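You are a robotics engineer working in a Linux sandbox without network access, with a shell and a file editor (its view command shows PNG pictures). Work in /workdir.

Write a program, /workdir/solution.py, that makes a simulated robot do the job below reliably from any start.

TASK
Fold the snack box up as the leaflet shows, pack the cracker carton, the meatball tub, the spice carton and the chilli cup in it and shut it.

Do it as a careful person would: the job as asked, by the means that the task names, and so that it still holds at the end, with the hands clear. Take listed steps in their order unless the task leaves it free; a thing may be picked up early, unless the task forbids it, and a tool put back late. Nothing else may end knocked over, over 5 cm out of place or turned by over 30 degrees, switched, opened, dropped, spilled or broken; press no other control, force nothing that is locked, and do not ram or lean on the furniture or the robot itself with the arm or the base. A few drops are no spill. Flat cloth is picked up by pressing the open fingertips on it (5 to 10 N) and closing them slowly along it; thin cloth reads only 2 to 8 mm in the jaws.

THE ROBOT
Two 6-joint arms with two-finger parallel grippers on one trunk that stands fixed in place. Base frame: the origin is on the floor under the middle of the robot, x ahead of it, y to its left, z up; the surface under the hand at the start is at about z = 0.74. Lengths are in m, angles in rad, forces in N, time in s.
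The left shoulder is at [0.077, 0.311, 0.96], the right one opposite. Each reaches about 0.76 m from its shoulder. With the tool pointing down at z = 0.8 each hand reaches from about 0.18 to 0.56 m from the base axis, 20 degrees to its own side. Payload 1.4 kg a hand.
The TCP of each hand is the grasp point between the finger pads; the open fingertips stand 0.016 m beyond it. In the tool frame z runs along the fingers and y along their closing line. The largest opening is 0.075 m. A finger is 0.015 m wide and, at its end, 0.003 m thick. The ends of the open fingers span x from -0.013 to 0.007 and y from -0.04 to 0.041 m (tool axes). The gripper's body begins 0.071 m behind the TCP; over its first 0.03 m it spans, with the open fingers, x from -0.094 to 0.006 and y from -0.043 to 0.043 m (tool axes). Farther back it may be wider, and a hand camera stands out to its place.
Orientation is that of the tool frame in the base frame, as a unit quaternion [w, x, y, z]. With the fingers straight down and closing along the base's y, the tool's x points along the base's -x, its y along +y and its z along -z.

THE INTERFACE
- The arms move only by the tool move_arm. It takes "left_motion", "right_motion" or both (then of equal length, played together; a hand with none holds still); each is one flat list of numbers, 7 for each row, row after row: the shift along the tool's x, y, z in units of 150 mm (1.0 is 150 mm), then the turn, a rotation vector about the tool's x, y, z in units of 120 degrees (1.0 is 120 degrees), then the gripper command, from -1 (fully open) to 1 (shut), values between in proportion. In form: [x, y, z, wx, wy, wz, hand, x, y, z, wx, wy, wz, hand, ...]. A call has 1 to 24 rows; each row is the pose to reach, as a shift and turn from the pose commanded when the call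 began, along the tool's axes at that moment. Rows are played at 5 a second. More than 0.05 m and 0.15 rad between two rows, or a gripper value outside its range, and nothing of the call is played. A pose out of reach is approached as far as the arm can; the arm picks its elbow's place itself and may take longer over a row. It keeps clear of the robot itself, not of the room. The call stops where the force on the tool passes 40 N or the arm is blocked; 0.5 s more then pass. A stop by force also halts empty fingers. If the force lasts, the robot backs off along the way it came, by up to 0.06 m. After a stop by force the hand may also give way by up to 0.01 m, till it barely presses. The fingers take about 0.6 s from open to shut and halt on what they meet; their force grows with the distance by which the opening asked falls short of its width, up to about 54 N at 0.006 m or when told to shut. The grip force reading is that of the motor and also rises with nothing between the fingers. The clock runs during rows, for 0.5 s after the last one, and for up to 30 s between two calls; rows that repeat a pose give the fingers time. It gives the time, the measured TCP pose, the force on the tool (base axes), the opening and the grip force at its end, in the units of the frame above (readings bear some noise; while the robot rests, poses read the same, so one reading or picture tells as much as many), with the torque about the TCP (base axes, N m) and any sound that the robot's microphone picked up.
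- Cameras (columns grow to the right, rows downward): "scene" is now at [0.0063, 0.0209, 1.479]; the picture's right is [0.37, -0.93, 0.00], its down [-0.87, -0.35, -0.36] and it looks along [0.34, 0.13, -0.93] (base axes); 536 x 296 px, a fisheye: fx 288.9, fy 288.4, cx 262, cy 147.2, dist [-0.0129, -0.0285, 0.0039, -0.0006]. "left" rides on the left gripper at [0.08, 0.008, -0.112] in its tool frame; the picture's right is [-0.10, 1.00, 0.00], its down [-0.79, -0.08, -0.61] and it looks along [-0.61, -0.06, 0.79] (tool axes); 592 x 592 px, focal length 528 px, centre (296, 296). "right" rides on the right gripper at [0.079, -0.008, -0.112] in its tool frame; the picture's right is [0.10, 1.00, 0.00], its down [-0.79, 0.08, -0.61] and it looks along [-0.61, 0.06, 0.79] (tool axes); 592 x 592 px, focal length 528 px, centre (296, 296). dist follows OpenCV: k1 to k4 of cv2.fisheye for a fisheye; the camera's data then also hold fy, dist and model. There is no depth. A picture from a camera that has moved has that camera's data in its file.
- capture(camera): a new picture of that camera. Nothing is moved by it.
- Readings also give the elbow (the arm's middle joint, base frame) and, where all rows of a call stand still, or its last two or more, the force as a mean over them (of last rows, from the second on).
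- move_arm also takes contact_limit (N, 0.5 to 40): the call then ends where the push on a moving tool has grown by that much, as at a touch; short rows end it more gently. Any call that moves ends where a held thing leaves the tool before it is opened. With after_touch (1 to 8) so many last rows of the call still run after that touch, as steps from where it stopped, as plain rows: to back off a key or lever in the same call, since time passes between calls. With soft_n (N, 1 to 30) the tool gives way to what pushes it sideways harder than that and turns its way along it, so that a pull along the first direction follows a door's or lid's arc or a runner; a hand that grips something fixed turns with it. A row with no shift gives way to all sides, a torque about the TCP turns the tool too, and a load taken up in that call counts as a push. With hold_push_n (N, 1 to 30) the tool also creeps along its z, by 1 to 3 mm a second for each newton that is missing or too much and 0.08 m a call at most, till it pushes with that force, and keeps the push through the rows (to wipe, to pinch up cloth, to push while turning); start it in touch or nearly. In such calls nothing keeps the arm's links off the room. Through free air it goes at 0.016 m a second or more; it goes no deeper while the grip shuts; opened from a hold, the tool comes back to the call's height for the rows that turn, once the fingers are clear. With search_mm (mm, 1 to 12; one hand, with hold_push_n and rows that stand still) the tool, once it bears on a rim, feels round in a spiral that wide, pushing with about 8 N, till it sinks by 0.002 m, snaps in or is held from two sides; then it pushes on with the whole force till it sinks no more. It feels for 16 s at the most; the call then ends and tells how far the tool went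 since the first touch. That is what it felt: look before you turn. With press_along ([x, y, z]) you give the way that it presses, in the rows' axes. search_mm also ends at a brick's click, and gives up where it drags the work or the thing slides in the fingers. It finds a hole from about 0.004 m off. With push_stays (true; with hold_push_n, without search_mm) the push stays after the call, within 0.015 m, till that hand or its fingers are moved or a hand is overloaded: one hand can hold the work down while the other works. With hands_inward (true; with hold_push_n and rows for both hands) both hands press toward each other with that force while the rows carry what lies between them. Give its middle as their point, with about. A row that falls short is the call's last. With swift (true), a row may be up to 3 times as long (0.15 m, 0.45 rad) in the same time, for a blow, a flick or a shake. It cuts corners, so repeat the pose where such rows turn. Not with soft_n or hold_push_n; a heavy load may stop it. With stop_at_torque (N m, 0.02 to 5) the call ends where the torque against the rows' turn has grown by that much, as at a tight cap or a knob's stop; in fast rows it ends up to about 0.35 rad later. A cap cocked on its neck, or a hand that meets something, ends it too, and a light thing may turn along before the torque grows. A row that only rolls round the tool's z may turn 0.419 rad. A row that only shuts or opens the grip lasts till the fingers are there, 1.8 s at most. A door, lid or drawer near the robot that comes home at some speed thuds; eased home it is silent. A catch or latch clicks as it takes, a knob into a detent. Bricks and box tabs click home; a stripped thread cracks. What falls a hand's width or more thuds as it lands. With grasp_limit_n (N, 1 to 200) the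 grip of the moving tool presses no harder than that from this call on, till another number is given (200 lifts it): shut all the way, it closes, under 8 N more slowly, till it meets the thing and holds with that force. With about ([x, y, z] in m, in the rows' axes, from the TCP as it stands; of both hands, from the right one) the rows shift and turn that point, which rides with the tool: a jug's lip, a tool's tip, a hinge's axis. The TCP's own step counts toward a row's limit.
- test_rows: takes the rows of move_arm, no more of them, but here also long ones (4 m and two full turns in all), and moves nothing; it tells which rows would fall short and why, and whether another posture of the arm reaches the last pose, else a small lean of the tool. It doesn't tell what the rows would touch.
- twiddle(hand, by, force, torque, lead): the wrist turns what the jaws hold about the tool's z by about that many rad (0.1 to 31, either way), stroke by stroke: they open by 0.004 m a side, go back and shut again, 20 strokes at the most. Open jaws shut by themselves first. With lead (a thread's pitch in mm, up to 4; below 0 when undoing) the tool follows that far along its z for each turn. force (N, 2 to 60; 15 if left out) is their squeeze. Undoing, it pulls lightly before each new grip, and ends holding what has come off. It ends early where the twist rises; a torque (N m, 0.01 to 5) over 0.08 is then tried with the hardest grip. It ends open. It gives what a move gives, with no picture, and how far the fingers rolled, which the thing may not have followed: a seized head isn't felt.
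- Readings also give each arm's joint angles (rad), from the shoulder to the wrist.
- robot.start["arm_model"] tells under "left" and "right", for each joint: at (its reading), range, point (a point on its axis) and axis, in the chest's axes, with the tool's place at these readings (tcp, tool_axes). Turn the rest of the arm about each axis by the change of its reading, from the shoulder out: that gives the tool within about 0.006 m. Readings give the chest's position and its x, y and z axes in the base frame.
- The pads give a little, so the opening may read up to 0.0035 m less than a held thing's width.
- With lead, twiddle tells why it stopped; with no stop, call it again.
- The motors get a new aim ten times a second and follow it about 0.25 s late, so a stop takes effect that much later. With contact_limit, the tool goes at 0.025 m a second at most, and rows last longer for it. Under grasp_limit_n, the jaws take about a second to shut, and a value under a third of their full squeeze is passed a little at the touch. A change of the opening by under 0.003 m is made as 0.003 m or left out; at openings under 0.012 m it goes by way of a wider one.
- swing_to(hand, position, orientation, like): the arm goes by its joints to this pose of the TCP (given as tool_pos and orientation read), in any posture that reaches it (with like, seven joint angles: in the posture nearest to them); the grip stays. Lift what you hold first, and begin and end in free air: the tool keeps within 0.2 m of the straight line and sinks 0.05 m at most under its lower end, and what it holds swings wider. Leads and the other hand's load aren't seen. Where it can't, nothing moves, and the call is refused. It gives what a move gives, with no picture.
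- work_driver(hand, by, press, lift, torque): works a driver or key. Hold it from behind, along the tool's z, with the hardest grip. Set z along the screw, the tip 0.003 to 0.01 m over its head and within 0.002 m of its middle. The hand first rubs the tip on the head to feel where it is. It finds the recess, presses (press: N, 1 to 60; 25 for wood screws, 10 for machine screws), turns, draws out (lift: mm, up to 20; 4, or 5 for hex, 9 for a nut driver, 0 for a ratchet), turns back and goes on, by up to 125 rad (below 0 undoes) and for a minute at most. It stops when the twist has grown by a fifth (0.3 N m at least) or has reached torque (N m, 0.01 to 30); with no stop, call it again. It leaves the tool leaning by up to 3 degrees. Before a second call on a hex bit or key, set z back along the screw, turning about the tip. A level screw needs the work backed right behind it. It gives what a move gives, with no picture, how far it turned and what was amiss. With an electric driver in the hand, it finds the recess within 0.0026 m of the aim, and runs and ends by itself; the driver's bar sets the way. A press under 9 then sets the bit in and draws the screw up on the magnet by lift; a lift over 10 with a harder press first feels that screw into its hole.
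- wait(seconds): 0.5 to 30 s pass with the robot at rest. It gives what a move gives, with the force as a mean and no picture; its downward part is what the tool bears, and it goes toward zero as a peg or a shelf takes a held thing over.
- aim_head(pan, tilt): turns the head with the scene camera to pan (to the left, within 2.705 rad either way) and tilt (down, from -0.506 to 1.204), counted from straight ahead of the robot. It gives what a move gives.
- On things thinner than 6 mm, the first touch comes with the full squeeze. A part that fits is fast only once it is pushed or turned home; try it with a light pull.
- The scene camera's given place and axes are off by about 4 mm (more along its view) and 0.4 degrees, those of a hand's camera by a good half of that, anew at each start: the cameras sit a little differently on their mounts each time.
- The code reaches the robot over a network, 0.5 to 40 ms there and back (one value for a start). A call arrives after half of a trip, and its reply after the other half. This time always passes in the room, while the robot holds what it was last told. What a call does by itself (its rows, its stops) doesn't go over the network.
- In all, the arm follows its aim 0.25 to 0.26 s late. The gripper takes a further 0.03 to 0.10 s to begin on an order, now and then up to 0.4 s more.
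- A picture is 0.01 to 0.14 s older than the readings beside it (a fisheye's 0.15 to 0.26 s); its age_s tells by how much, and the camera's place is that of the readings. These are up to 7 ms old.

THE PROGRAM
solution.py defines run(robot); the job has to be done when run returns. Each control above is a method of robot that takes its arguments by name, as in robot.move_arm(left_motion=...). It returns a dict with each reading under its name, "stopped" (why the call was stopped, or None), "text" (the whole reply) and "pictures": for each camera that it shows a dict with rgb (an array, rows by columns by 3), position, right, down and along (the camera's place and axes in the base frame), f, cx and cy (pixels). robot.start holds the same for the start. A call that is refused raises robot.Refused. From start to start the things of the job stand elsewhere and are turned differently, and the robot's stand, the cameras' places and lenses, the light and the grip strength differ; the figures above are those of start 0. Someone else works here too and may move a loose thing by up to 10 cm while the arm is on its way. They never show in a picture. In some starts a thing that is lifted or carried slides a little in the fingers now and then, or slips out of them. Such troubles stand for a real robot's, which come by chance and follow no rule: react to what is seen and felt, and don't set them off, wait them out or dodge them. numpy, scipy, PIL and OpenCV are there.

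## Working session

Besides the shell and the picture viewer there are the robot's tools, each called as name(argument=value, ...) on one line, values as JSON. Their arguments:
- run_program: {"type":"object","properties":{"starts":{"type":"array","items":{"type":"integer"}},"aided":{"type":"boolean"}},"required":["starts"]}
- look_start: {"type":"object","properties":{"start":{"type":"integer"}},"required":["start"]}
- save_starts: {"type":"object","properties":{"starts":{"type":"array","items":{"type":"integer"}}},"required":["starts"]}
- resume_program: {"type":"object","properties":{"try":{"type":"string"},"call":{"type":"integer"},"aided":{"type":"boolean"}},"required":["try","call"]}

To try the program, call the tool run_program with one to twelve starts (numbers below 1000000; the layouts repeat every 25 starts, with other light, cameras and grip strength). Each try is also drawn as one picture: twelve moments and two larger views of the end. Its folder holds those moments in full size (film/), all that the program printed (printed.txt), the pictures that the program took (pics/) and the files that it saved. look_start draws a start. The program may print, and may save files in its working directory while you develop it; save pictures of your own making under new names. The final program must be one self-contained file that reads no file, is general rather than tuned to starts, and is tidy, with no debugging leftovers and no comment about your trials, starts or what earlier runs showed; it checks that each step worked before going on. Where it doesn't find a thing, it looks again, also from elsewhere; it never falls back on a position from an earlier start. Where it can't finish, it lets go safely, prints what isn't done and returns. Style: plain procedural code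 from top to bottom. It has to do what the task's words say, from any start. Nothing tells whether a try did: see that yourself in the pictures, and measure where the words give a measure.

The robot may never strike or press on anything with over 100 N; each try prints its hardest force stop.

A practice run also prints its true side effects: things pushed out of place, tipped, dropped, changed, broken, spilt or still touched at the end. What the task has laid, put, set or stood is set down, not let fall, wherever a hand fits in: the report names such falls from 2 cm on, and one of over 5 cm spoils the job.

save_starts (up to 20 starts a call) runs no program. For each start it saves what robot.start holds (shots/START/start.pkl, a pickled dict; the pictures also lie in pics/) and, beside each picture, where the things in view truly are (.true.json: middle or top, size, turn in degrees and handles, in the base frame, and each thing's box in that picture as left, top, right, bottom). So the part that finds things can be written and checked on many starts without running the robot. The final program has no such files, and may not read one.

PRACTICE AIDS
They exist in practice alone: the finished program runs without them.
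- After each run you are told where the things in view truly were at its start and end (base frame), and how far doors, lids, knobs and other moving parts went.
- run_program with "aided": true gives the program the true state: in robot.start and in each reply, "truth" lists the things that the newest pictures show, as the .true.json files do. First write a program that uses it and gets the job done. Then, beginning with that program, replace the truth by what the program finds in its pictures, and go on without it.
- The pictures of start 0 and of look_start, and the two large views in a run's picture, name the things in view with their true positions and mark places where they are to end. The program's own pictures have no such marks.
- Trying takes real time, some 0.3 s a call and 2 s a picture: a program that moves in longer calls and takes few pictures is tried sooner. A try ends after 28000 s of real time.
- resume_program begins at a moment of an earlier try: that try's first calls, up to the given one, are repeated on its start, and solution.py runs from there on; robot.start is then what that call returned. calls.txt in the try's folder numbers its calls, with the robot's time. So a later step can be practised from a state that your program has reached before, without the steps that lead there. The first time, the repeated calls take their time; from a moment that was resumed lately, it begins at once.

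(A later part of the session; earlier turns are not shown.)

```bash
cd /workdir; cat src/d_see.py src/e_look.py
```

```text
# ------------------------------------------------------------------ cameras


def picture_pose(picture):
    axes = Rotation.from_matrix(np.c_[picture["right"], picture["down"], picture["along"]]).as_matrix()
    return 1000 * vec(*picture["position"]), axes


def view_of(camera, picture):
    """A picture with its colours balanced, and with where the arms were when it was taken."""
    rgb = cv2.GaussianBlur(picture["rgb"].astype(np.float32), (0, 0), 0.6 if camera == "scene" else 0.8)
    coarse = cv2.blur(rgb, (7, 7))[::7, ::7].reshape(-1, 3) + 1
    cast = np.log(coarse[coarse[:, 1] > 40] / coarse[coarse[:, 1] > 40, 1:2])
    warmth = cast[:, 0] - cast[:, 2]
    rgb /= np.exp(np.median(cast[warmth < np.percentile(warmth, 5) + 0.15], axis=0)).astype(np.float32)
    place, axes = picture_pose(picture)
    slope = np.hypot(*np.gradient(np.log(rgb[..., 0] + 15)))
    busy = cv2.GaussianBlur(slope, (0, 0), 0.8 if camera == "scene" else 2) - cv2.GaussianBlur(slope, (0, 0), 8)
    view = {"camera": camera, "lens": picture, "rgb": rgb, "warm": rgb[..., 0] - rgb[..., 2], "busy": busy,
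            "pose": (place, axes), "nudge": np.zeros(6)}
    if camera in HANDS:
        offset, turn = S["mount"][camera]
        view["q"] = joints_at(camera, place - axes @ turn.T @ offset, axes @ turn.T)
    view["clear"] = clear_of_arms(view, rgb.shape[:2])
    return view


def snap(camera):
    return view_of(camera, call("capture", camera=camera)["pictures"][camera])


def camera_pose(view):
    if view["camera"] in HANDS:
        tcp, tool = true_pose(view["camera"], view["q"])
        offset, turn = S["mount"][view["camera"]]
        place, axes = tcp + tool @ offset, tool @ turn
    else:
        place, axes = view["pose"]
    slip = S["errors"][view["camera"]][18:24] + view["nudge"]
    return place + axes @ slip[:3], axes @ spin(slip[3:])


def project(view, points):
    """Pixel places of points of the base frame."""
    (place, axes), lens = camera_pose(view), view["lens"]
    ray = (points - place) @ axes
    flat = ray[..., :2] / np.maximum(ray[..., 2:], 1)
    if "dist" in lens:
        angle = np.arctan(np.linalg.norm(flat, axis=-1, keepdims=True))
        flat = unit(flat) * angle * np.polyval([*lens["dist"][::-1], 1], angle**2)
    return flat * [lens["f"], lens.get("fy", lens["f"])] + [lens["cx"] - 0.5, lens["cy"] - 0.5]


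def sample(image, pixels):
    pixels = np.float32(pixels)
    return cv2.remap(image, pixels[..., 0], pixels[..., 1], cv2.INTER_LINEAR)


def clear_of_arms(view, size):
    """The picture's pixels that show no arm."""
    (place, axes), f = camera_pose(view), view["lens"]["f"]
    clear = np.ones(size, np.uint8)
    for hand in HANDS:
        own = hand == view["camera"]
        middles, radii = arm_balls(hand, view["q"] if own else read_joints(hand), OPEN if own else read_width(hand), true=True)
        clear[int(0.78 * size[0]):] *= not own
        for part in BALL_GROUPS:
            seen = part[((middles[part] - place) @ axes[:, 2] > radii[part] + 10)]
            rims = middles[seen, None] + radii[seen, None, None] * (CIRCLE @ axes.T)
            if len(seen):
                cv2.fillConvexPoly(clear, cv2.convexHull(np.int32(project(view, rims).reshape(-1, 2).clip(-5000, 5000))), 0)
    return cv2.erode(clear, np.ones((int(f / 50),) * 2), borderValue=0)


def top_view(view, image, height=0):
    """The image as it lies on a level plane at this height over the table; rows go with x and columns with y."""
    return sample(image, project(view, TOP_GRID + (TABLE + height) * Z))


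CIRCLE = vec(*[heading(degrees) for degrees in range(0, 360, 30)])
TOP_STEP = 3
TOP_GRID = np.moveaxis(np.mgrid[0:960:TOP_STEP, -840:660:TOP_STEP, 0:1], 0, -1)[:, :, 0].astype(float)


# ------------------------------------------------------------------ seeing the box

SLOTS = [[(s * 32, 72), (s * 68.6, 72), (s * 68.6, 76.5), (s * 32, 76.5)][::s] for s in (1, -1)]
MAP_ORIGIN = vec(-150, -335)
LEEWAY = (0.6, 0.0015)


def blank_map():
    """The flat blank in half millimetres: each panel's number, or -1."""
    chart = np.full((1060, 600), -1, np.int8)
    for number, outline in [*enumerate(panel[3] for panel in PANELS.values()), *[(-1, slot) for slot in SLOTS]]:
        cv2.fillPoly(chart, [np.int32(32 * (vec(*outline) - MAP_ORIGIN))], number, shift=4)
    return chart


def panel_at(points):
    column, row = np.moveaxis(np.int32(np.clip(2 * (points[..., :2] - MAP_ORIGIN) + 0.5, 0, [599, 1059])), -1, 0)
    return BLANK[row, column]


def rim_points():
    """Points along the panels' outlines: their panel, place, outward direction and whether the edge is a cut one."""
    rows = []
    for number, outline in [*enumerate(panel[3] for panel in PANELS.values()), *[(0, slot) for slot in SLOTS]]:
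        for a, b in zip(vec(*outline), np.roll(outline, -1, 0)):
            length, (x, y) = np.linalg.norm(b - a), unit(b - a)
            for t in np.linspace(2, length - 2, int(length / 4)) * (length >= 8):
                rows.append([number, *(a + t * vec(x, y)), 0, -y, x, 0])
    numbers, places, outward = np.int32(rows)[:, 0], vec(*rows)[:, 1:4], vec(*rows)[:, 4:]
    return numbers, places, outward, panel_at(places + outward) < 0


BLANK = blank_map()
RIM_PANEL, RIM, RIM_OUT, RIM_CUT = rim_points()


def placed_panels():
    """Turns and shifts that take the flat blank's points into the base frame, by panel number."""
    turns, shifts = zip(*panel_frames(S["angles"]).values())
    return rot(Z, S["box"][2]) @ np.array(turns), from_box(shifts)


def placed(panels, numbers, points):
    return np.einsum("nij,nj->ni", panels[0][numbers], points) + panels[1][numbers]


def first_hit(panels, eye, points):
    """The panel that the line of sight through each point meets first (or -1), and how far beyond the point."""
    turns, shifts = panels
    start = np.einsum("pi,pij->pj", eye - shifts, turns)[:, None]
    rays = unit(points - eye) @ turns
    far = (CARD * (start[..., 2] > CARD / 2) - start[..., 2]) / (rays[..., 2] + 1e-9)
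    far[(far < 0) | (panel_at(start + far[..., None] * rays) != np.arange(len(turns))[:, None])] = np.inf
    return np.where(np.isinf(far.min(0)), -1, far.argmin(0)), far.min(0) - np.linalg.norm(points - eye, axis=1)


def card_edges(view):
    """The rim points that this view should show, and which of them show as a line rather than as the end of the card."""
    panels, eye = placed_panels(), camera_pose(view)[0]
    turns = panels[0][RIM_PANEL]
    local = np.einsum("ni,nij->nj", eye - panels[1][RIM_PANEL], turns) - RIM
    flat = RIM + CARD * Z * (local[:, 2:] > CARD / 2)
    points, out = placed(panels, RIM_PANEL, flat), np.einsum("nij,nj->ni", turns, RIM_OUT)
    pixels = project(view, points)
    along = unit(project(view, points + np.cross(out, turns[:, :, 2])) - pixels)
    normals = along[:, ::-1] * [1, -1]
    scale = ((project(view, points + out) - pixels) * normals).sum(1)
    thick = abs(((project(view, points + CARD * turns[:, :, 2]) - pixels) * normals).sum(1))
    inward = out * (2.5 / np.maximum(abs(scale), 0.01))[:, None]
    inner, outer = (first_hit(panels, eye, points + s * inward)[0] for s in (-1, 1))
    bare, level = RIM_CUT & (first_hit(panels, eye, points)[1] > -3), turns[:, 2, 2] > 0.9
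    fluted = bare & ((local * RIM_OUT).sum(1) > 0) & (thick > 1.5)
    apart = bare & (inner == RIM_PANEL) & (outer >= 0) & (abs((turns[:, :, 2] * panels[0][outer, :, 2]).sum(1)) < 0.8)
    line = (fluted | apart) & ~level
    flat[line & fluted, 2] = CARD / 2
    keep = (line | (inner == RIM_PANEL) & ((outer < 0) | fluted)) & (sample(view["clear"], pixels[None])[0] > 0)
    pixels = project(view, placed(panels, RIM_PANEL, flat))
    return np.flatnonzero(keep), flat[keep], pixels[keep], (normals * np.sign(scale)[:, None])[keep], line[keep]


def find_edges(view, pixels, normals, line, reach):
    """Where, within reach along each normal, the card's colour ends or a line lies, and whether it is plain enough."""
    if not len(pixels):
        return pixels, np.zeros(0, bool)
    offsets = np.arange(-reach - 2, reach + 2.1, 0.5)
    spots = pixels[:, None] + offsets[:, None] * normals[:, None]
    warm, busy = (np.mean([sample(view[image], spots + aside * normals[:, None, ::-1] * [1, -1]) for aside in (-2, 0, 2)], axis=0)
                  for image in ("warm", "busy"))
    plain = np.where(line[:, None], busy[:, 3:-3] / 0.006, warm[:, 1:-5] - warm[:, 5:-1])
    peaks = (plain[:, 1:-1] >= plain[:, :-2]) & (plain[:, 1:-1] > plain[:, 2:])
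    worth = peaks * np.minimum(plain[:, 1:-1], 0.7 * plain.max(1, keepdims=True)) / (1 + (offsets[4:-4] / reach)**2)
    rows, best = np.arange(len(pixels)), worth.argmax(1)
    before, peak, after = (plain[rows, best + i] for i in range(3))
    offset = offsets[4:-4][best] + 0.25 * np.clip((before - after) / np.minimum(before - 2 * peak + after, -1e-3), -2, 2)
    least = np.where(line, 1, np.maximum(5, 0.22 * warm[rows, best + 1]))
    return pixels + offset[:, None] * normals, peaks[rows, best] & (peak > least)


def misfit_of(view, rims, flat, spots, normals):
    return lambda: ((project(view, placed(placed_panels(), RIM_PANEL[rims], flat)) - spots) * normals).sum(1)


def rims_of(panels):
    return np.isin(RIM_PANEL, [list(PANELS).index(name) for name in panels])


def match_card(view, reach, panels=PANELS):
    """Pair the panels' expected edges with those in the picture; returns what tells how far they lie apart."""
    rims, flat, pixels, normals, line = card_edges(view)
    spots, found = find_edges(view, pixels, normals, line, max(1.5, reach * (0.4 if view["camera"] == "scene" else 1)))
    view["support"] = rims, found
    found = found & rims_of(panels)[rims]
    return misfit_of(view, rims[found], flat[found], spots[found], normals[found])


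def own_knobs(view, leeway):
    """A view's camera may be off by itself, by about the leeway in mm and rad."""
    return [(view["nudge"], i, 0, leeway[i // 3]) for i in range(6)]


def slopes_of(misfit, knobs):
    """The misfit, and how it changes when each knob (holder, key, expected value, spread) is turned by its spread."""
    now, slopes = misfit(), []
    for holder, key, _, spread in knobs:
        holder[key] += spread / 1000
        slopes.append(1000 * (misfit() - now))
        holder[key] -= spread / 1000
    return now, np.array(slopes)


def adjust(views, knobs, reaches, panels=PANELS, leeway=LEEWAY):
    """Turn the knobs till the model's edges lie on those of the views."""
    shared = len(knobs)
    knobs = knobs + [knob for view in views for knob in own_knobs(view, leeway)]
    for reach in reaches:
        misfits = [match_card(view, reach, panels) for view in views]
        for _ in range(2):
            weight, pull = np.eye(len(knobs)), vec(*[(usual - holder[key]) / spread for holder, key, usual, spread in knobs])
            for number, misfit in enumerate(misfits):
                own = np.r_[:shared, shared + 6 * number + np.arange(6)]
                now, slopes = slopes_of(misfit, [knobs[i] for i in own])
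                trusted = slopes / (1 + (4 * now / reach)**2) / (reach / 2)**2
                weight[np.ix_(own, own)] += trusted @ slopes.T
                pull[own] -= trusted @ now
            for (holder, key, _, spread), change in zip(knobs, np.linalg.solve(weight, pull)):
                holder[key] += spread * change


def card_mask(view):
    red, green, blue = np.moveaxis(view["rgb"] + 3, -1, 0)
    return (red > 1.25 * blue) & (red < 2.6 * blue) & (green > 0.66 * red) & (green > 1.08 * blue) & (red > 35)


def search_box(view, yaws, within=1000):
    """The place and yaw at which the box, folded as it is, covers the card in this view best, and how well."""
    evidence = top_view(view, view["clear"] * np.where(card_mask(view), 1, -1).astype(np.float32))
    evidence, eye, was = np.pad(evidence, 125), camera_pose(view)[0], S["box"]
    allowed, results = np.linalg.norm(TOP_GRID[..., :2] - was[:2], axis=-1) < within, []
    for yaw in yaws:
        S["box"] = vec(*was[:2], yaw)
        panels, shape = placed_panels(), np.zeros((251, 251), np.float32)
        for number, (_, _, _, outline) in enumerate(PANELS.values()):
            corners = placed(panels, [number] * len(outline), np.c_[outline, np.ones(len(outline))])
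            shadow = eye + (corners - eye) * (TABLE - eye[2]) / (corners[:, 2:] - eye[2])
            cv2.fillPoly(shape, [np.int32(16 * ((shadow[:, 1::-1] - was[1::-1]) / TOP_STEP + 125))], 1, shift=4)
        cover = np.where(allowed, cv2.matchTemplate(evidence, shape, cv2.TM_CCORR), -np.inf)
        results.append((cover.max(), cover.max() / shape.sum(), *TOP_GRID[np.unravel_index(cover.argmax(), cover.shape)][:2], yaw))
    S["box"] = was
    return vec(*max(results)[2:]), max(results)[1]


# ------------------------------------------------------------------ looking

USUAL_ERRORS = vec(*[0] * 7, 0.0005, 0.002, 0.009, 0.009, 0, *[0] * 12)
ERROR_SPREAD = vec(*[0.02] * 3, *[0.05] * 3, 1e-6, 0.002, 0.003, 0.012, 0.015, 0.01, *[12] * 3, *[0.012] * 3, *[2.5] * 3, *[0.004] * 3)
PARKED = {"left": aim([250, 500, 980], lean(225, 15, -90), OPEN), "right": aim([200, -600, 980], lean(115, 15, -90), OPEN)}


def park():
    for hand in HANDS:
        if np.linalg.norm(S["aim"][hand]["tip"] - PARKED[hand]["tip"]) > 5:
            swing(hand, PARKED[hand])


def outlooks(hand, targets, count, far):
    """Aims in free air from which the hand's camera sees one of the targets steeply from above."""
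    chance, room, goals = np.random.default_rng(S.setdefault("looks", 0)), room_around(hand, OPEN), []
    offset, turn = S["mount"][hand]
    S["looks"] += 1
    for _ in range(4000):
        axes = lean(*chance.uniform([0, 0, 0], [360, 50, 360]))
        sight = axes @ turn @ unit(vec(0, -0.2, 1))
        goal = aim(chance.choice(targets) - chance.uniform(*far) * sight + axes @ (FINGER_END * Z - offset), axes, OPEN)
        if sight[2] < -0.64 and spare(hand, goal) > 0.2 and room(joints_for(hand, goal)) > 35:
            goals.append(goal)
            if len(goals) == count:
                break
    return goals


def telling_views(hand, goals, knobs, count, haste):
    """Those of the aims whose pictures together tell most about the knobs, in a short round."""
    news, q, known, chosen = [], joints_for(hand, S["aim"][hand]), np.eye(len(knobs)), []
    for goal in goals:
        view = {"camera": hand, "lens": S["lens"][hand], "q": joints_for(hand, goal), "nudge": np.zeros(6)}
        view["clear"] = clear_of_arms(view, (int(2 * view["lens"]["cy"]), int(2 * view["lens"]["cx"])))
        slopes = slopes_of(misfit_of(view, *card_edges(view)[:4]), knobs + own_knobs(view, LEEWAY))[1] / 3
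        shared, own = slopes[:-6], slopes[-6:]
        news.append((shared @ shared.T - shared @ own.T @ np.linalg.solve(own @ own.T + np.eye(6), own @ shared.T), view["q"], goal))
    for _ in range(min(count, len(news))):
        gains = [np.linalg.slogdet(known + told)[1] - haste * np.linalg.norm(place - q) for told, place, _ in news]
        chosen.append(news.pop(np.argmax(gains)))
        known = known + chosen[-1][0]
    while chosen:
        _, q, goal = chosen.pop(np.argmin([np.linalg.norm(place - q) for _, place, _ in chosen]))
        yield goal


def snap_from(hand, goal):
    """A view from this aim, or None where the arm doesn't get there."""
    if read_width(hand) < OPEN - 3:
        set_jaws(hand, OPEN)
    try:
        swing(hand, goal, rest=3)
    except Trouble:
        return None
    return snap(hand)


def support(views, among=None, afresh=True):
    """How many of these rim points the views show where they are expected, and how many they should show."""
    for view in views * afresh:
        match_card(view, 3)
    rims, found = (np.concatenate(part) for part in zip(*[view["support"] for view in views]))
    found = found if among is None else found[among[rims]]
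    return int(found.sum()), len(found)


def register(view):
    """Find by how much the camera of this view is off, the box's place being known. Tells whether that worked."""
    seeming, (place, axes) = search_box(view, S["box"][2] + np.arange(-8, 9, 2), 60)[0], camera_pose(view)
    turn = rot(Z, S["box"][2] - seeming[2])
    moved = turn @ (place - [*seeming[:2], 0]) + [*S["box"][:2], 0]
    view["nudge"][:] = *((moved - place) @ axes), *unspin(axes.T @ turn @ axes)
    adjust([view], [], (20, 14, 8, 5, 3), leeway=(15, 0.05))
    found, expected = support([view])
    return found > max(40, 0.7 * expected)


def calibrate(hand, count):
    """Learn where the hand truly is, and how its joints drag, from views of the flat blank."""
    errors, views, drags = S["errors"][hand], [], []
    knobs = [(errors, i, USUAL_ERRORS[i], ERROR_SPREAD[i]) for i in range(24)]
    for _ in range(3):
        for goal in telling_views(hand, outlooks(hand, card_points(), 70, (200, 330)), knobs, count - len(views), 0):
            view = snap_from(hand, goal)
            if view and register(view):
                views.append(view)
                drags.append((joints_at(hand, *S["sent"][hand]) - view["q"]) * S["sense"][hand])
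                adjust(views, knobs, (4,))
        if len(views) >= 0.8 * count:
            adjust(views, knobs, (3, 2))
            S["lag"][hand] = np.clip(np.median(drags, axis=0), 0, 3 * USUAL_LAG)
            return views
    raise Trouble("the " + hand + " hand's camera does not show the blank well enough")


def agreement(views):
    found, expected = support(views)
    return found - 0.5 * expected


def place_knobs():
    return [(S["box"], i, S["box"][i], spread) for i, spread in enumerate((15, 15, 8))]


def doubt(name, doubtful):
    if is_locked(name):
        return 0.3
    return 40 if name in doubtful else 1 if abs(S["angles"][name]) < 3 else 4


def angle_knobs(doubtful):
    return [(S["angles"], name, S["angles"][name], doubt(name, doubtful)) for name in CREASES]


def steady(doubtful):
    """The panels that can be trusted to stand as they are thought to."""
    loose = [*doubtful, "back wall"] if S["angles"]["back wall"] > 5 else doubtful
    return [name for name in PANELS if not any(name in family(other) for other in loose) or is_locked(name)]


def find_box(folds):
    """Park the arms and find the box in the scene picture; it is folded in one of these ways."""
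    park()
    view, was, results = snap("scene"), S["box"], []
    for angles in folds:
        S["box"], S["angles"] = was, dict(angles)
        S["box"] = search_box(view, was[2] + np.arange(-45, 46, 3), 250)[0]
        adjust([view], place_knobs(), (16, 8, 4), steady([]))
        results.append((agreement([view]), S["box"], S["angles"]))
    _, S["box"], S["angles"] = max(results, key=lambda result: result[0])
    return view


def choose(views, guesses, spread):
    """Take that of the guessed angles with which the box's edges agree best with the views."""
    usual, worth = dict(S["angles"]), []
    for guess in guesses:
        S["angles"].update(guess)
        worth.append(agreement(views) - 2 * (sum(guess[name] - usual[name] for name in guess) / spread)**2)
    S["angles"].update(guesses[np.argmax(worth)])


def scan(views, name, spread):
    angles = S["angles"][name] + np.arange(-4 * spread, 4 * spread + 1, 2 if name in ("lid", "back wall") else 4)
    choose(views, [{name: angle} for angle in np.unique(np.clip(angles, -10, 165))], spread)


def fit_box(views, doubtful):
    """Fit the box's place and angles to the views. Tells whether they bear the result out."""
    adjust(views, place_knobs(), (20, 12, 6), steady(doubtful))
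    for name in CREASES:
        found, expected = support(views, rims_of(family(name) if name in ("front wall", "lid") else [name]))
        if name in ROLLED:
            if name == "front wall" and not S["seated"] and (set(ROLLED) & set(doubtful) or found < 0.6 * (expected - 4)):
                loose = [(wall, 0) for wall in range(0, 64, 4)] + [(wall, curl) for wall in (45, 52) for curl in range(6, 124, 6)]
                choose(views, [ROLLED] + [{"front wall": wall, **curled(curl)} for wall, curl in loose], 150)
        elif name in doubtful:
            scan(views, name, 40)
        elif found < 0.7 * (expected - 4) and not is_locked(name):
            scan(views, name, 6)
    adjust(views, place_knobs() + angle_knobs(doubtful), (8, 6, 4, 3))
    seen = [support(views)] + [support(views, rims_of(family(name)) & RIM_CUT, False) for name in set(doubtful) - set(steady(doubtful))]
    return all(found > max(8, 0.6 * expected) for found, expected in seen)


def measure(views, doubtful, hands):
    """Add views from these hands, one after the other, till they tell how the box stands."""
    targets = [from_box(on_panel(name, [*np.mean(PANELS[name][3], axis=0), 1])) for name in ["base", *doubtful]]
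    for hand in hands:
        goals = outlooks(hand, targets, 24, (230, 380))
        more = [snap_from(hand, goal) for goal in telling_views(hand, goals, place_knobs() + angle_knobs(doubtful), 2, 0.7)]
        views += [view for view in more if view]
        if any(more) and fit_box(views, doubtful):
            return
        swing(hand, PARKED[hand])
    raise Trouble("the pictures do not show how the box stands")


def look(doubtful=(), before=None):
    """Measure where the box stands and how it is folded; before holds the angles that it had before the last step."""
    sprung = {**S["angles"], "front wall": 50, **curled(100)}
    view = find_box([S["angles"]] + [before] * bool(doubtful) + [sprung] * (is_rolled() and "inner wall" in doubtful))
    if S["calibrated"]:
        measure([view], doubtful, ("right", "left", "right", "left"))
```

```bash
cd /workdir; cat src/f_survey.py src/g_hold.py src/k_job.py; cat exp2/dev.py
```

```text
# ------------------------------------------------------------------ the surroundings

LEAFLET = vec(193, 420, 265)  # how far it leans back, its width and its height
BOARD_TOP = 9


def brightness(view):
    return np.log(view["rgb"].mean(2) + 10)


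def find_table_edge(view):
    """The x from which on the table lies: the farthest line across the top view at which the brightness steps."""
    image = top_view(view, np.where(view["clear"] & ~card_mask(view), brightness(view), np.nan).astype(np.float32))
    steps_seen = [0]
    for slope in np.linspace(-0.06, 0.06, 13):
        sheared = cv2.warpAffine(image, np.float32([[1, 0, 0], [slope, 1, -200 * slope]]), image.shape[::-1])[:130, 100:380]
        step = sheared[2:] - sheared[:-2]
        strong = np.maximum((step > 0.08).sum(1), (step < -0.08).sum(1)) > np.maximum(40, 0.7 * np.isfinite(step).sum(1))
        steps_seen += list(TOP_STEP * np.flatnonzero(strong))
    return max(steps_seen)


def leaflet_points(x, y, yaw, across, up):
    return vec(x, y, TABLE) + np.stack([up, across, up], -1) * LEAFLET @ rot(Z, yaw).T


def find_leaflet(view):
    """Points all over the leaflet: the leaning sheet whose rim is brighter than what lies beside it."""
    image, best = np.where(view["clear"], brightness(view), np.nan).astype(np.float32), (-np.inf,)
    run, ends = np.linspace(0.02, 0.98, 16), np.ones(16)
    across, up = np.r_[run - 0.5, -ends / 2, ends / 2], np.r_[0 * ends, run * 0.8, run * 0.8]
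    inward = np.r_[0 * ends, ends, -ends] * 0.015, np.r_[ends, 0 * ends, 0 * ends] * 0.02
    places = np.mgrid[480:840:5, -540:160:6, 0:1].reshape(3, -1, 1).transpose(1, 2, 0)
    for yaw in range(-36, 37, 2):
        inner, outer = (sample(image, project(view, places + leaflet_points(0, 0, yaw, across + s * inward[0], up + s * inward[1])))
                        for s in (1, -1))
        scores = np.nan_to_num(np.clip(inner - outer, -0.15, 0.15) - 0.04).sum(1)
        best = max(best, (scores.max(), *places[scores.argmax(), 0, :2], yaw))
    return leaflet_points(*best[1:], *np.mgrid[-0.5:0.51:0.025, 0:1.01:0.025].reshape(2, -1))


def board_mask(view):
    red, green, blue = np.moveaxis(view["rgb"] + 3, -1, 0)
    return (green > 2.2 * blue) & (red > green) & (red < 1.7 * green)


def find_board(view):
    """The outline of the yellow board that the goods stand on."""
    yellow = top_view(view, np.uint8(board_mask(view)), BOARD_TOP)
    _, labels, sizes, _ = cv2.connectedComponentsWithStats(cv2.morphologyEx(yellow, cv2.MORPH_OPEN, np.ones((2, 2))))
    if len(sizes) < 2:
        raise Trouble("the goods' board is not in view")
    return cv2.boxPoints(cv2.minAreaRect(np.float32(TOP_GRID[labels == 1 + sizes[1:, 4].argmax(), :2])))


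def board_points(height):
    a, b, c, d = np.c_[S["board"], [TABLE + height] * 4]
    return np.linspace(np.linspace(a, b, 25), np.linspace(d, c, 25), 25).reshape(-1, 3)


def survey():
    """With the arms out of the way, find the blank, the leaflet, the board and the table's edge."""
    S["box"], S["angles"] = vec(400, -200, 0), dict.fromkeys(CREASES, 0.0)
    park()
    for pan, tilt in ((0, 1.12), (-0.25, 1.18), (0.25, 1.05)):
        call("aim_head", pan=pan, tilt=tilt)
        view = snap("scene")
        S["box"], cover = search_box(view, range(-180, 180, 3))
        if cover > 0.7:
            adjust([view], place_knobs(), (8, 4))
            S["edge"], S["board"] = find_table_edge(view), find_board(view)
            S["things"] = {"leaflet": find_leaflet(view), "board": board_points(35)}
            return
    raise Trouble("the flat box is not in view")


# ------------------------------------------------------------------ holding and shifting the box


def arrive(hand, goal):
    """Come through free air to an aim by the box, and see from there that the box is still where it was."""
    if abs(read_width(hand) - goal["width"]) > 4:
        set_jaws(hand, goal["width"])
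    swing(hand, goal, rest=2)
    if S["calibrated"]:
        view = snap(hand)
        adjust([view], [], (12, 7), leeway=(3, 0.005))
        match_card(view, 6)
        if view["support"][1].sum() < 0.3 * (len(view["support"][1]) - 30):
            raise Trouble("the box is not where it was")


def press(hand, spot, axes, force):
    """Come down on a spot of the box lightly with the shut fingers, then bear on it."""
    goal = at(spot, axes)
    arrive(hand, moved(goal, 45 * Z))
    move(hand, [moved(goal, 15 * Z)])
    move(hand, [moved(goal, -3 * Z), moved(goal, -3 * Z, force=-force * Z)], step=5)
    move(hand, [dict(goal, tip=read_tip(hand), force=-force * Z)])


def reaching(hand, spot, toward, by, roll=0):
    """Tool axes for a spot of the box, leant by so much, or otherwise where the arm's reach or the trunk needs it."""
    def margin(axes):
        goal = at(spot, axes)
        return min(0, spare(hand, goal) - 0.15, (trunk_room(hand, joints_for(hand, goal), 0) - 20) / 200)

    return max([lean(toward, angle, roll) for angle in (*range(by, 50, 3), *range(by, -21, -3))], key=margin)


def hold_front():
    """The left hand holds the box down by its flat front wall."""
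    press("left", (0, 95, 2), reaching("left", (0, 95, 2), 115, 32), 14)


def hold_wall_top(x=0, by=35, force=12):
    press("left", (x, 77, 53), tilted(-12, by), force)


def hold_wall():
    """The left hand grips the rolled front wall and bears down on it."""
    goal = at((5, 78, 28), tilted(-28, 0), 35)
    arrive("left", moved(goal, 60 * Z))
    move("left", [goal, dict(goal, width=15)])
    move("left", [dict(goal, width=9, squeeze=9)], rest=3, grasp_limit_n=25)
    move("left", [dict(goal, width=9, squeeze=9, force=-8 * Z)])


def let_go(hand):
    """Take the load off a hand where it stands, open what it grips and draw it back."""
    goal, width = S["aim"][hand], read_width(hand)
    here = aim(read_tip(hand), goal["axes"], width)
    if goal["force"].any():
        move(hand, [dict(here, width=goal["width"], squeeze=goal["squeeze"])], step=15)
    if goal["squeeze"] or (width > 1 and S["reply"][hand + "_grasp_force"] > 3):
        here = dict(here, width=min(OPEN, width + 20))
        move(hand, [here], rest=2)
    move(hand, [moved(backed(here, 3), 3 * Z), moved(backed(here, 25), 25 * Z)], step=15)


def ways_with_box(hands, place):
    """The ways along which these hands go with the box to a new place; the box is then taken to be there."""
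    first, turn = S["box"], rot(Z, -S["box"][2])
    held = {hand: dict(S["aim"][hand], tip=to_box(S["aim"][hand]["tip"]), axes=turn @ S["aim"][hand]["axes"]) for hand in hands}
    ways = {hand: [] for hand in hands}
    for S["box"] in np.linspace(first, place, 3 + int(np.linalg.norm((place - first) * [1, 1, 4]) / 10)):
        for hand, goal in held.items():
            ways[hand].append(at(**goal))
    return ways


def slide(place):
    """Slide the flat blank under the right hand; to turn it as well takes both hands."""
    front, back = (0, 145, 3), (0, -200, 3)
    toward = bearing(to_box(shoulder("left")) - front)
    if abs(place[2] - S["box"][2]) > 4 and spare("left", at(front, reaching("left", front, toward, 15))) > 0.1:
        press("right", back, reaching("right", back, bearing(to_box(shoulder("right")) - back), 0), 9)
        press("left", front, reaching("left", front, toward, 15), 7)
        hands = HANDS
    else:
        press("right", (0, -40, 2), reaching("right", (0, -40, 2), bearing(to_box(shoulder("right"))), 0), 9)
        hands, place = ["right"], vec(*place[:2], S["box"][2])
    work(ways_with_box(hands, place + 0.08 * (place - S["box"])), close=4)
    for hand in hands:
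        let_go(hand)


def side_grip(end, y=0, leaning=0, height=25):
    s = ENDS[end]
    return end + " side", (s * (90.5 + height), y), 90 + s * (90 + leaning), -s


def take(grip, force, room=45, opening=30, hold=None):
    """Pinch a panel with the right hand; first the left one takes hold of the box, if it is to."""
    arrive("right", backed(pinching(grip, width=opening), room))
    if hold:
        hold()
    move("right", [pinching(grip, width=opening)], step=20)
    for _ in range(3):
        move("right", [pinching(grip)], rest=3, grasp_limit_n=force)
        if read_width("right") < 4:
            return
    raise Trouble("the jaws did not close on the " + grip[0])


def carry(place):
    """Move the box by the upright side that is the easier to reach."""
    shift = np.r_[place[:2] - S["box"][:2], 0]
    grips = [side_grip(end, 10, height=30) for end in ENDS if S["angles"][end + " side"] > 60]
    grip = max(grips, key=lambda grip: min(spare("right", moved(pinching(grip), t * shift)) for t in (0, 1)))
    take(grip, 30)
    play(ways_with_box(["right"], place))
    let_go("right")


# ------------------------------------------------------------------ the job

# For each stage of the work: between which places (x, y, yaw) the box is to stand, and how far it then reaches toward the board.
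STATIONS = {"near side": ((385, -255, -5), (410, -215, 5), 225), "far side": ((360, -255, -5), (400, -215, 5), 225),
            "roll": ((355, -215, -5), (390, -185, 5), 118), "back": ((355, -235, -5), (390, -195, 5), 105),
            "far wing": ((363, -215, -23), (387, -185, -13), 105), "near wing": ((413, -205, -8), (437, -175, 2), 105)}


def station(stage):
    """The limits of the box's place at a stage of the work: in the hands' reach, on the table, clear of board and leaflet."""
    low, high = np.array(STATIONS[stage][:2], float)
    high[1] = min(high[1], S["board"][:, 1].min() - STATIONS[stage][2])
    low[1] = min(low[1], high[1] - 25)
    if stage == "near side":
        low[0] = max(low[0], S["edge"] + 162)
        high[0] = low[0] + 28
    high[0] = np.clip(S["things"]["leaflet"][:, 0].min() - 160, low[0] + 16, high[0])
    return low, high


def free_hands():
    for hand in HANDS:
        try:
            let_go(hand)
        except Trouble as trouble:
            print("While letting go:", trouble)


def attempt(panels, step, *arguments):
    """Do a step that moves the box or these panels, free the hands if it goes wrong, and see what came of it."""
    before = dict(S["angles"])
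    try:
        step(*arguments)
    except Trouble as trouble:
        print("Trying again:", trouble)
        free_hands()
    look([name for name in CREASES if name in panels or abs(S["angles"][name] - before[name]) > 10], before)


def bring_to(stage):
    low, high = station(stage)
    for tries in range(7):
        leeway = max(2 * (stage == S.get("stage")), tries - 2) * vec(3, 3, 1)
        if (S["box"] > low - leeway).all() and (S["box"] < high + leeway).all():
            S["stage"] = stage
            return
        upright = any(S["angles"][end + " side"] > 60 for end in ENDS)
        attempt([], carry if upright else slide, (low + high) / 2)
    raise Trouble("the box could not be moved to where it can be worked on")


def fold(panel, least, stage, step, *arguments):
    """Repeat a step till the panel stands at the least angle."""
    for _ in range(4):
        if S["angles"][panel] < least:
            bring_to(stage)
            attempt([panel], step, *arguments)
    if S["angles"][panel] < least:
        raise Trouble("the " + panel + " does not stay folded")


def learn_hands(count):
    """Calibrate both hands on the flat blank, and once more if the blank was moved meanwhile."""
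    for _ in range(4):
        find_box([S["angles"]])
        was, errors = S["box"], {camera: known.copy() for camera, known in S["errors"].items()}
        try:
            for hand in HANDS:
                calibrate(hand, count)
                park()
            find_box([S["angles"]])
            if (abs(S["box"] - was) < (2.5, 2.5, 1)).all():
                S["calibrated"] = True
                return
        except Trouble as trouble:
            print("Trying again:", trouble)
        S["errors"] = errors
    raise Trouble("the hands' cameras could not be calibrated")


def get_ready():
    survey()
    learn_hands(6)
    bring_to("near side")
    learn_hands(11)


def fold_up():
    for end in ("near", "far"):
        fold(end + " side", 13, end + " side", lift_side, end)
        fold(end + " side", 70, end + " side", raise_side, end)
    for end in ENDS:
        fold(end + " front ear", 68, "far side", turn_front_ear, end)
    fold("front wall", 30, "far side", raise_front_wall)
    for _ in range(5):
        if not (is_rolled() and S["seated"]):
            bring_to("roll")
            attempt(ROLLED, reseat_tabs if is_rolled() else roll_front_wall)
    if not is_rolled():
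        raise Trouble("the front wall does not stay rolled")
    S["angles"].update({end + " front ear": 90 for end in ENDS})
    for end in ENDS:
        fold(end + " back ear", 60, "back", turn_back_ear, end)
        fold(end + " back ear", 84, "back", flatten_back_ear, end)
    fold("back wall", 15, "back", raise_back_wall)
    fold("lid", 28, "back", raise_lid)
    for end in ENDS:
        fold(end + " wing", 42, end + " wing", turn_wing, end)
        fold(end + " wing", 88, end + " wing", flatten_wing, end)
    fold("flap", 45, "near wing", turn_flap)


def run(robot):
    begin(robot)
    get_ready()
    fold_up()
"""dev harness: loads src/*.py into one namespace, logs calls with the truth, saves state after every look"""
import sys,glob,pickle,copy,traceback,time,os
for _f in sorted(glob.glob('/workdir/src/*.py')): exec(compile(open(_f).read(),_f,'exec'),globals())
np.set_printoptions(precision=1,suppress=True,linewidth=200)
D={}
NM={'Sf':'far side','Sn':'near side','Eff':'far front ear','Efn':'near front ear','FW':'front wall','WT':'wall top','IW':'inner wall','Ebf':'far back ear','Ebn':'near back ear','BW':'back wall','L':'lid','Wf':'far wing','Wn':'near wing','LF':'flap'}
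AB={v:k for k,v in NM.items()}
SH={'right side':'Sn','left side':'Sf','right front ear':'Efn','left front ear':'Eff','right back ear':'Ebn','left back ear':'Ebf','front wall':'FW','wall top':'WT','inner wall':'IW','back wall':'BW','lid':'L','lid flap':'LF','right lid wing':'Wn','left lid wing':'Wf'}
def true_angles(T=None): T=T or D['truth']; return {NM[v]:T['snack box '+k]['now'] for k,v in SH.items() if 'snack box '+k in T}
def true_box(T=None): b=(T or D['truth'])['snack box']; return vec(b['centre'][0]*1000,b['centre'][1]*1000,wrap(b['yaw']-180))
def where():
    return '>'.join(f'{f.name}:{f.lineno}' for f in traceback.extract_stack() if '/src/' in f.filename and f.name not in('move','play','run','attempt','fold','fold_up','call','get_ready'))
def state(T=None):
    T=T or D['truth']
    if 'snack box' not in T: return ''
    A=true_angles(T); return ' '.join(f'{k}={A[v]:.0f}' for k,v in NM.items() if abs(A.get(v,0))>0.6)+' box %.0f %.0f y%.0f'%tuple(true_box(T))+' z%.0f t%s'%(T['snack box']['centre'][2]*1000-741,T['snack box']['tilt'])
_call=call
def call(name,**a):
    r=_call(name,**a); D['n']+=1
    for t in r.get('truth',[]): D['truth'][t['name']]=t
    e={k:v for k,v in r.items() if k not in('pictures','arm_model','truth','text')}; e.update(n=D['n'],name=name,truth=dict(D['truth']),where=where(),sent0=dict(S.get('sent',{})),args=a)
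    if name=='move_arm':
        try: e['hands']={h:(to_box(read_tip(h)),to_box(read_tip(h,1)),to_box(read_tip(h,-1)),read_width(h),r[h+'_grasp_force']) for h in HANDS}; e['moved']=[h for h in HANDS if h+'_motion' in a]
        except KeyError: pass
    if name=='capture': D['last']=r['pictures'][a['camera']]
    D['log'].append(e)
    if name in('move_arm','swing_to','wait'):
        for l in r['text'].split('\n'):
            if l and not l.startswith(('left_','right_','chest','head','time_s','left joints','right joints','truth','stops so far')): print('\n  >>',D['n'],e['where'],l[:110])
    return r
_play=play
def play(ways,*a,**k):
    _play(ways,*a,**k)
    if D['log']: D['log'][-1]['push']={h:(read_push(h,S['aim'][h]['finger'])@rot(Z,S['box'][2]),to_box(S['aim'][h]['tip']),S['aim'][h]['finger']) for h in HANDS}
def plain(): return copy.deepcopy({k:v for k,v in S.items() if k not in('robot','reply')})
def mark(tag=''):
    D['marks'][D['n']]=(plain(),{k:v for k,v in S['reply'].items() if k not in('pictures','text','truth')},dict(D['truth']),D['fold'])
def pack_view(v): return dict(camera=v['camera'],picture=dict(v['lens'],rgb=cv2.imencode('.png',v['lens']['rgb'])[1]),clear=np.packbits(v['clear']))
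_fit=fit_box
def fit_box(views,doubtful):
    s=plain(); ok=_fit(views,doubtful)
    if not os.environ.get('DRY'): pickle.dump((s,[pack_view(v) for v in views],doubtful,dict(D['truth'])),open('fit%03d.pkl'%D['n'],'wb'))
    if not ok: print('  fit not borne out',len(views),support(views),[(AB[n],support(views,rims_of(family(n)))) for n in doubtful])
    return ok
_look=look
def look(doubtful=(),before=None):
    t=time.time()
    try: _look(doubtful,before)
    except Trouble as e:
        if not D['truth'] or not D['cheat']: raise
        print('  LOOK FAILED',e)
    if D['truth']:
        A=true_angles(); err={AB[n]:round(S['angles'][n]-A[n]) for n in A if abs(S['angles'][n]-A[n])>3}
        off=S['box']-true_box()-(S.get('gauge',0))
        print(D['n'],'t=%.0f'%S['reply']['time_s'],state(),'| off',off,err or '','%.0fs'%(time.time()-t))
        if D['cheat'] and S['calibrated']:
            S['angles'].update({n:A[n] for n in A if abs(S['angles'][n]-A[n])>6})
            if (abs(off)>[8,8,3]).any(): print('  CHEAT pose'); S['box']=true_box()+S.get('gauge',0)
    else: print(D['n'],'t=%.0f'%S['reply']['time_s'],' '.join(f"{k}={S['angles'][v]:.0f}" for k,v in NM.items() if abs(S['angles'][v])>2),'box',S['box'])
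    mark()
_cal=calibrate
def calibrate(h,c):
    t=time.time(); v=_cal(h,c); e=S['errors'][h]
    if D['truth']: S['gauge']=S['box']-true_box()
    print(D['n'],'cal',h,len(v),support(v),'joints',np.degrees(e[:6]),'base',e[12:15],'lag',np.degrees(S['lag'][h]).round(2),'nudge %.2f'%np.std([x['nudge'][:3] for x in v]),'%.0fs'%(time.time()-t))
_survey=survey
def survey():
    _survey(); L=S['things']['leaflet']; print(D['n'],'survey edge',S['edge'],'board low %.0f'%S['board'][:,1].min(),'leaflet',L[0,:2],L[-41,:2],'box',S['box'],state()); mark()
_attempt=attempt
def attempt(panels,step,*a):
    key=(step.__name__,str(a)); D['tries'][key]=D['tries'].get(key,0)+1
    if step.__name__ not in('carry','slide') and D['tries'][key]>D['most']: raise Trouble('dev: too many tries of %s'%(key,))
    print('#',D['n'],step.__name__,*[np.round(x) if isinstance(x,np.ndarray) else x for x in a],end=' '); return _attempt(panels,step,*a)
_fold=fold
def fold(panel,*a):
    D['fold']+=1
    if D['stop'] and D['stop']==a[2].__name__: raise Trouble('dev stop')
    if S['angles']['inner wall']<90 or 'front' not in panel: _fold(panel,*a)
def go(robot,at=None,cheat=True,stop=None,body=None,most=2):
    if not os.environ.get('DRY'): sys.stdout=open('log.txt','w',buffering=1)
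    D.update(n=0,log=[],truth={},marks={},fold=0,first=0,cheat=cheat,stop=stop,tries={},most=most); t=time.time(); g=globals()
    for x in robot.start.get('truth',[]): D['truth'][x['name']]=x
    if at:
        D['marks']={k:v for k,v in pickle.load(open(glob.glob(f'/workdir/runs/{at[0]}*')[0]+'/marks.pkl','rb')).items() if k<=at[1]}
        s,r,D['truth'],D['first']=copy.deepcopy(D['marks'][at[1]]); D['n']=at[1]
        g['begin']=lambda robot:(S.update(s),S.update(robot=robot,reply=robot.start if 'left_tool_pos' in robot.start else r))
        if D['first']: g['get_ready']=lambda:None
    try:
        if body: begin(robot); body()
        else: run(robot)
    except Exception as e: print('FAIL',e,'' if isinstance(e,Trouble) else traceback.format_exc()[-900:])
    finally:
        print('END',D['n'],'t=%.0f'%S['reply']['time_s'],'real %.0fs'%(time.time()-t),state())
        pickle.dump(D['marks'],open('marks.pkl','wb')); pickle.dump(D['log'],open('log.pkl','wb'))
```

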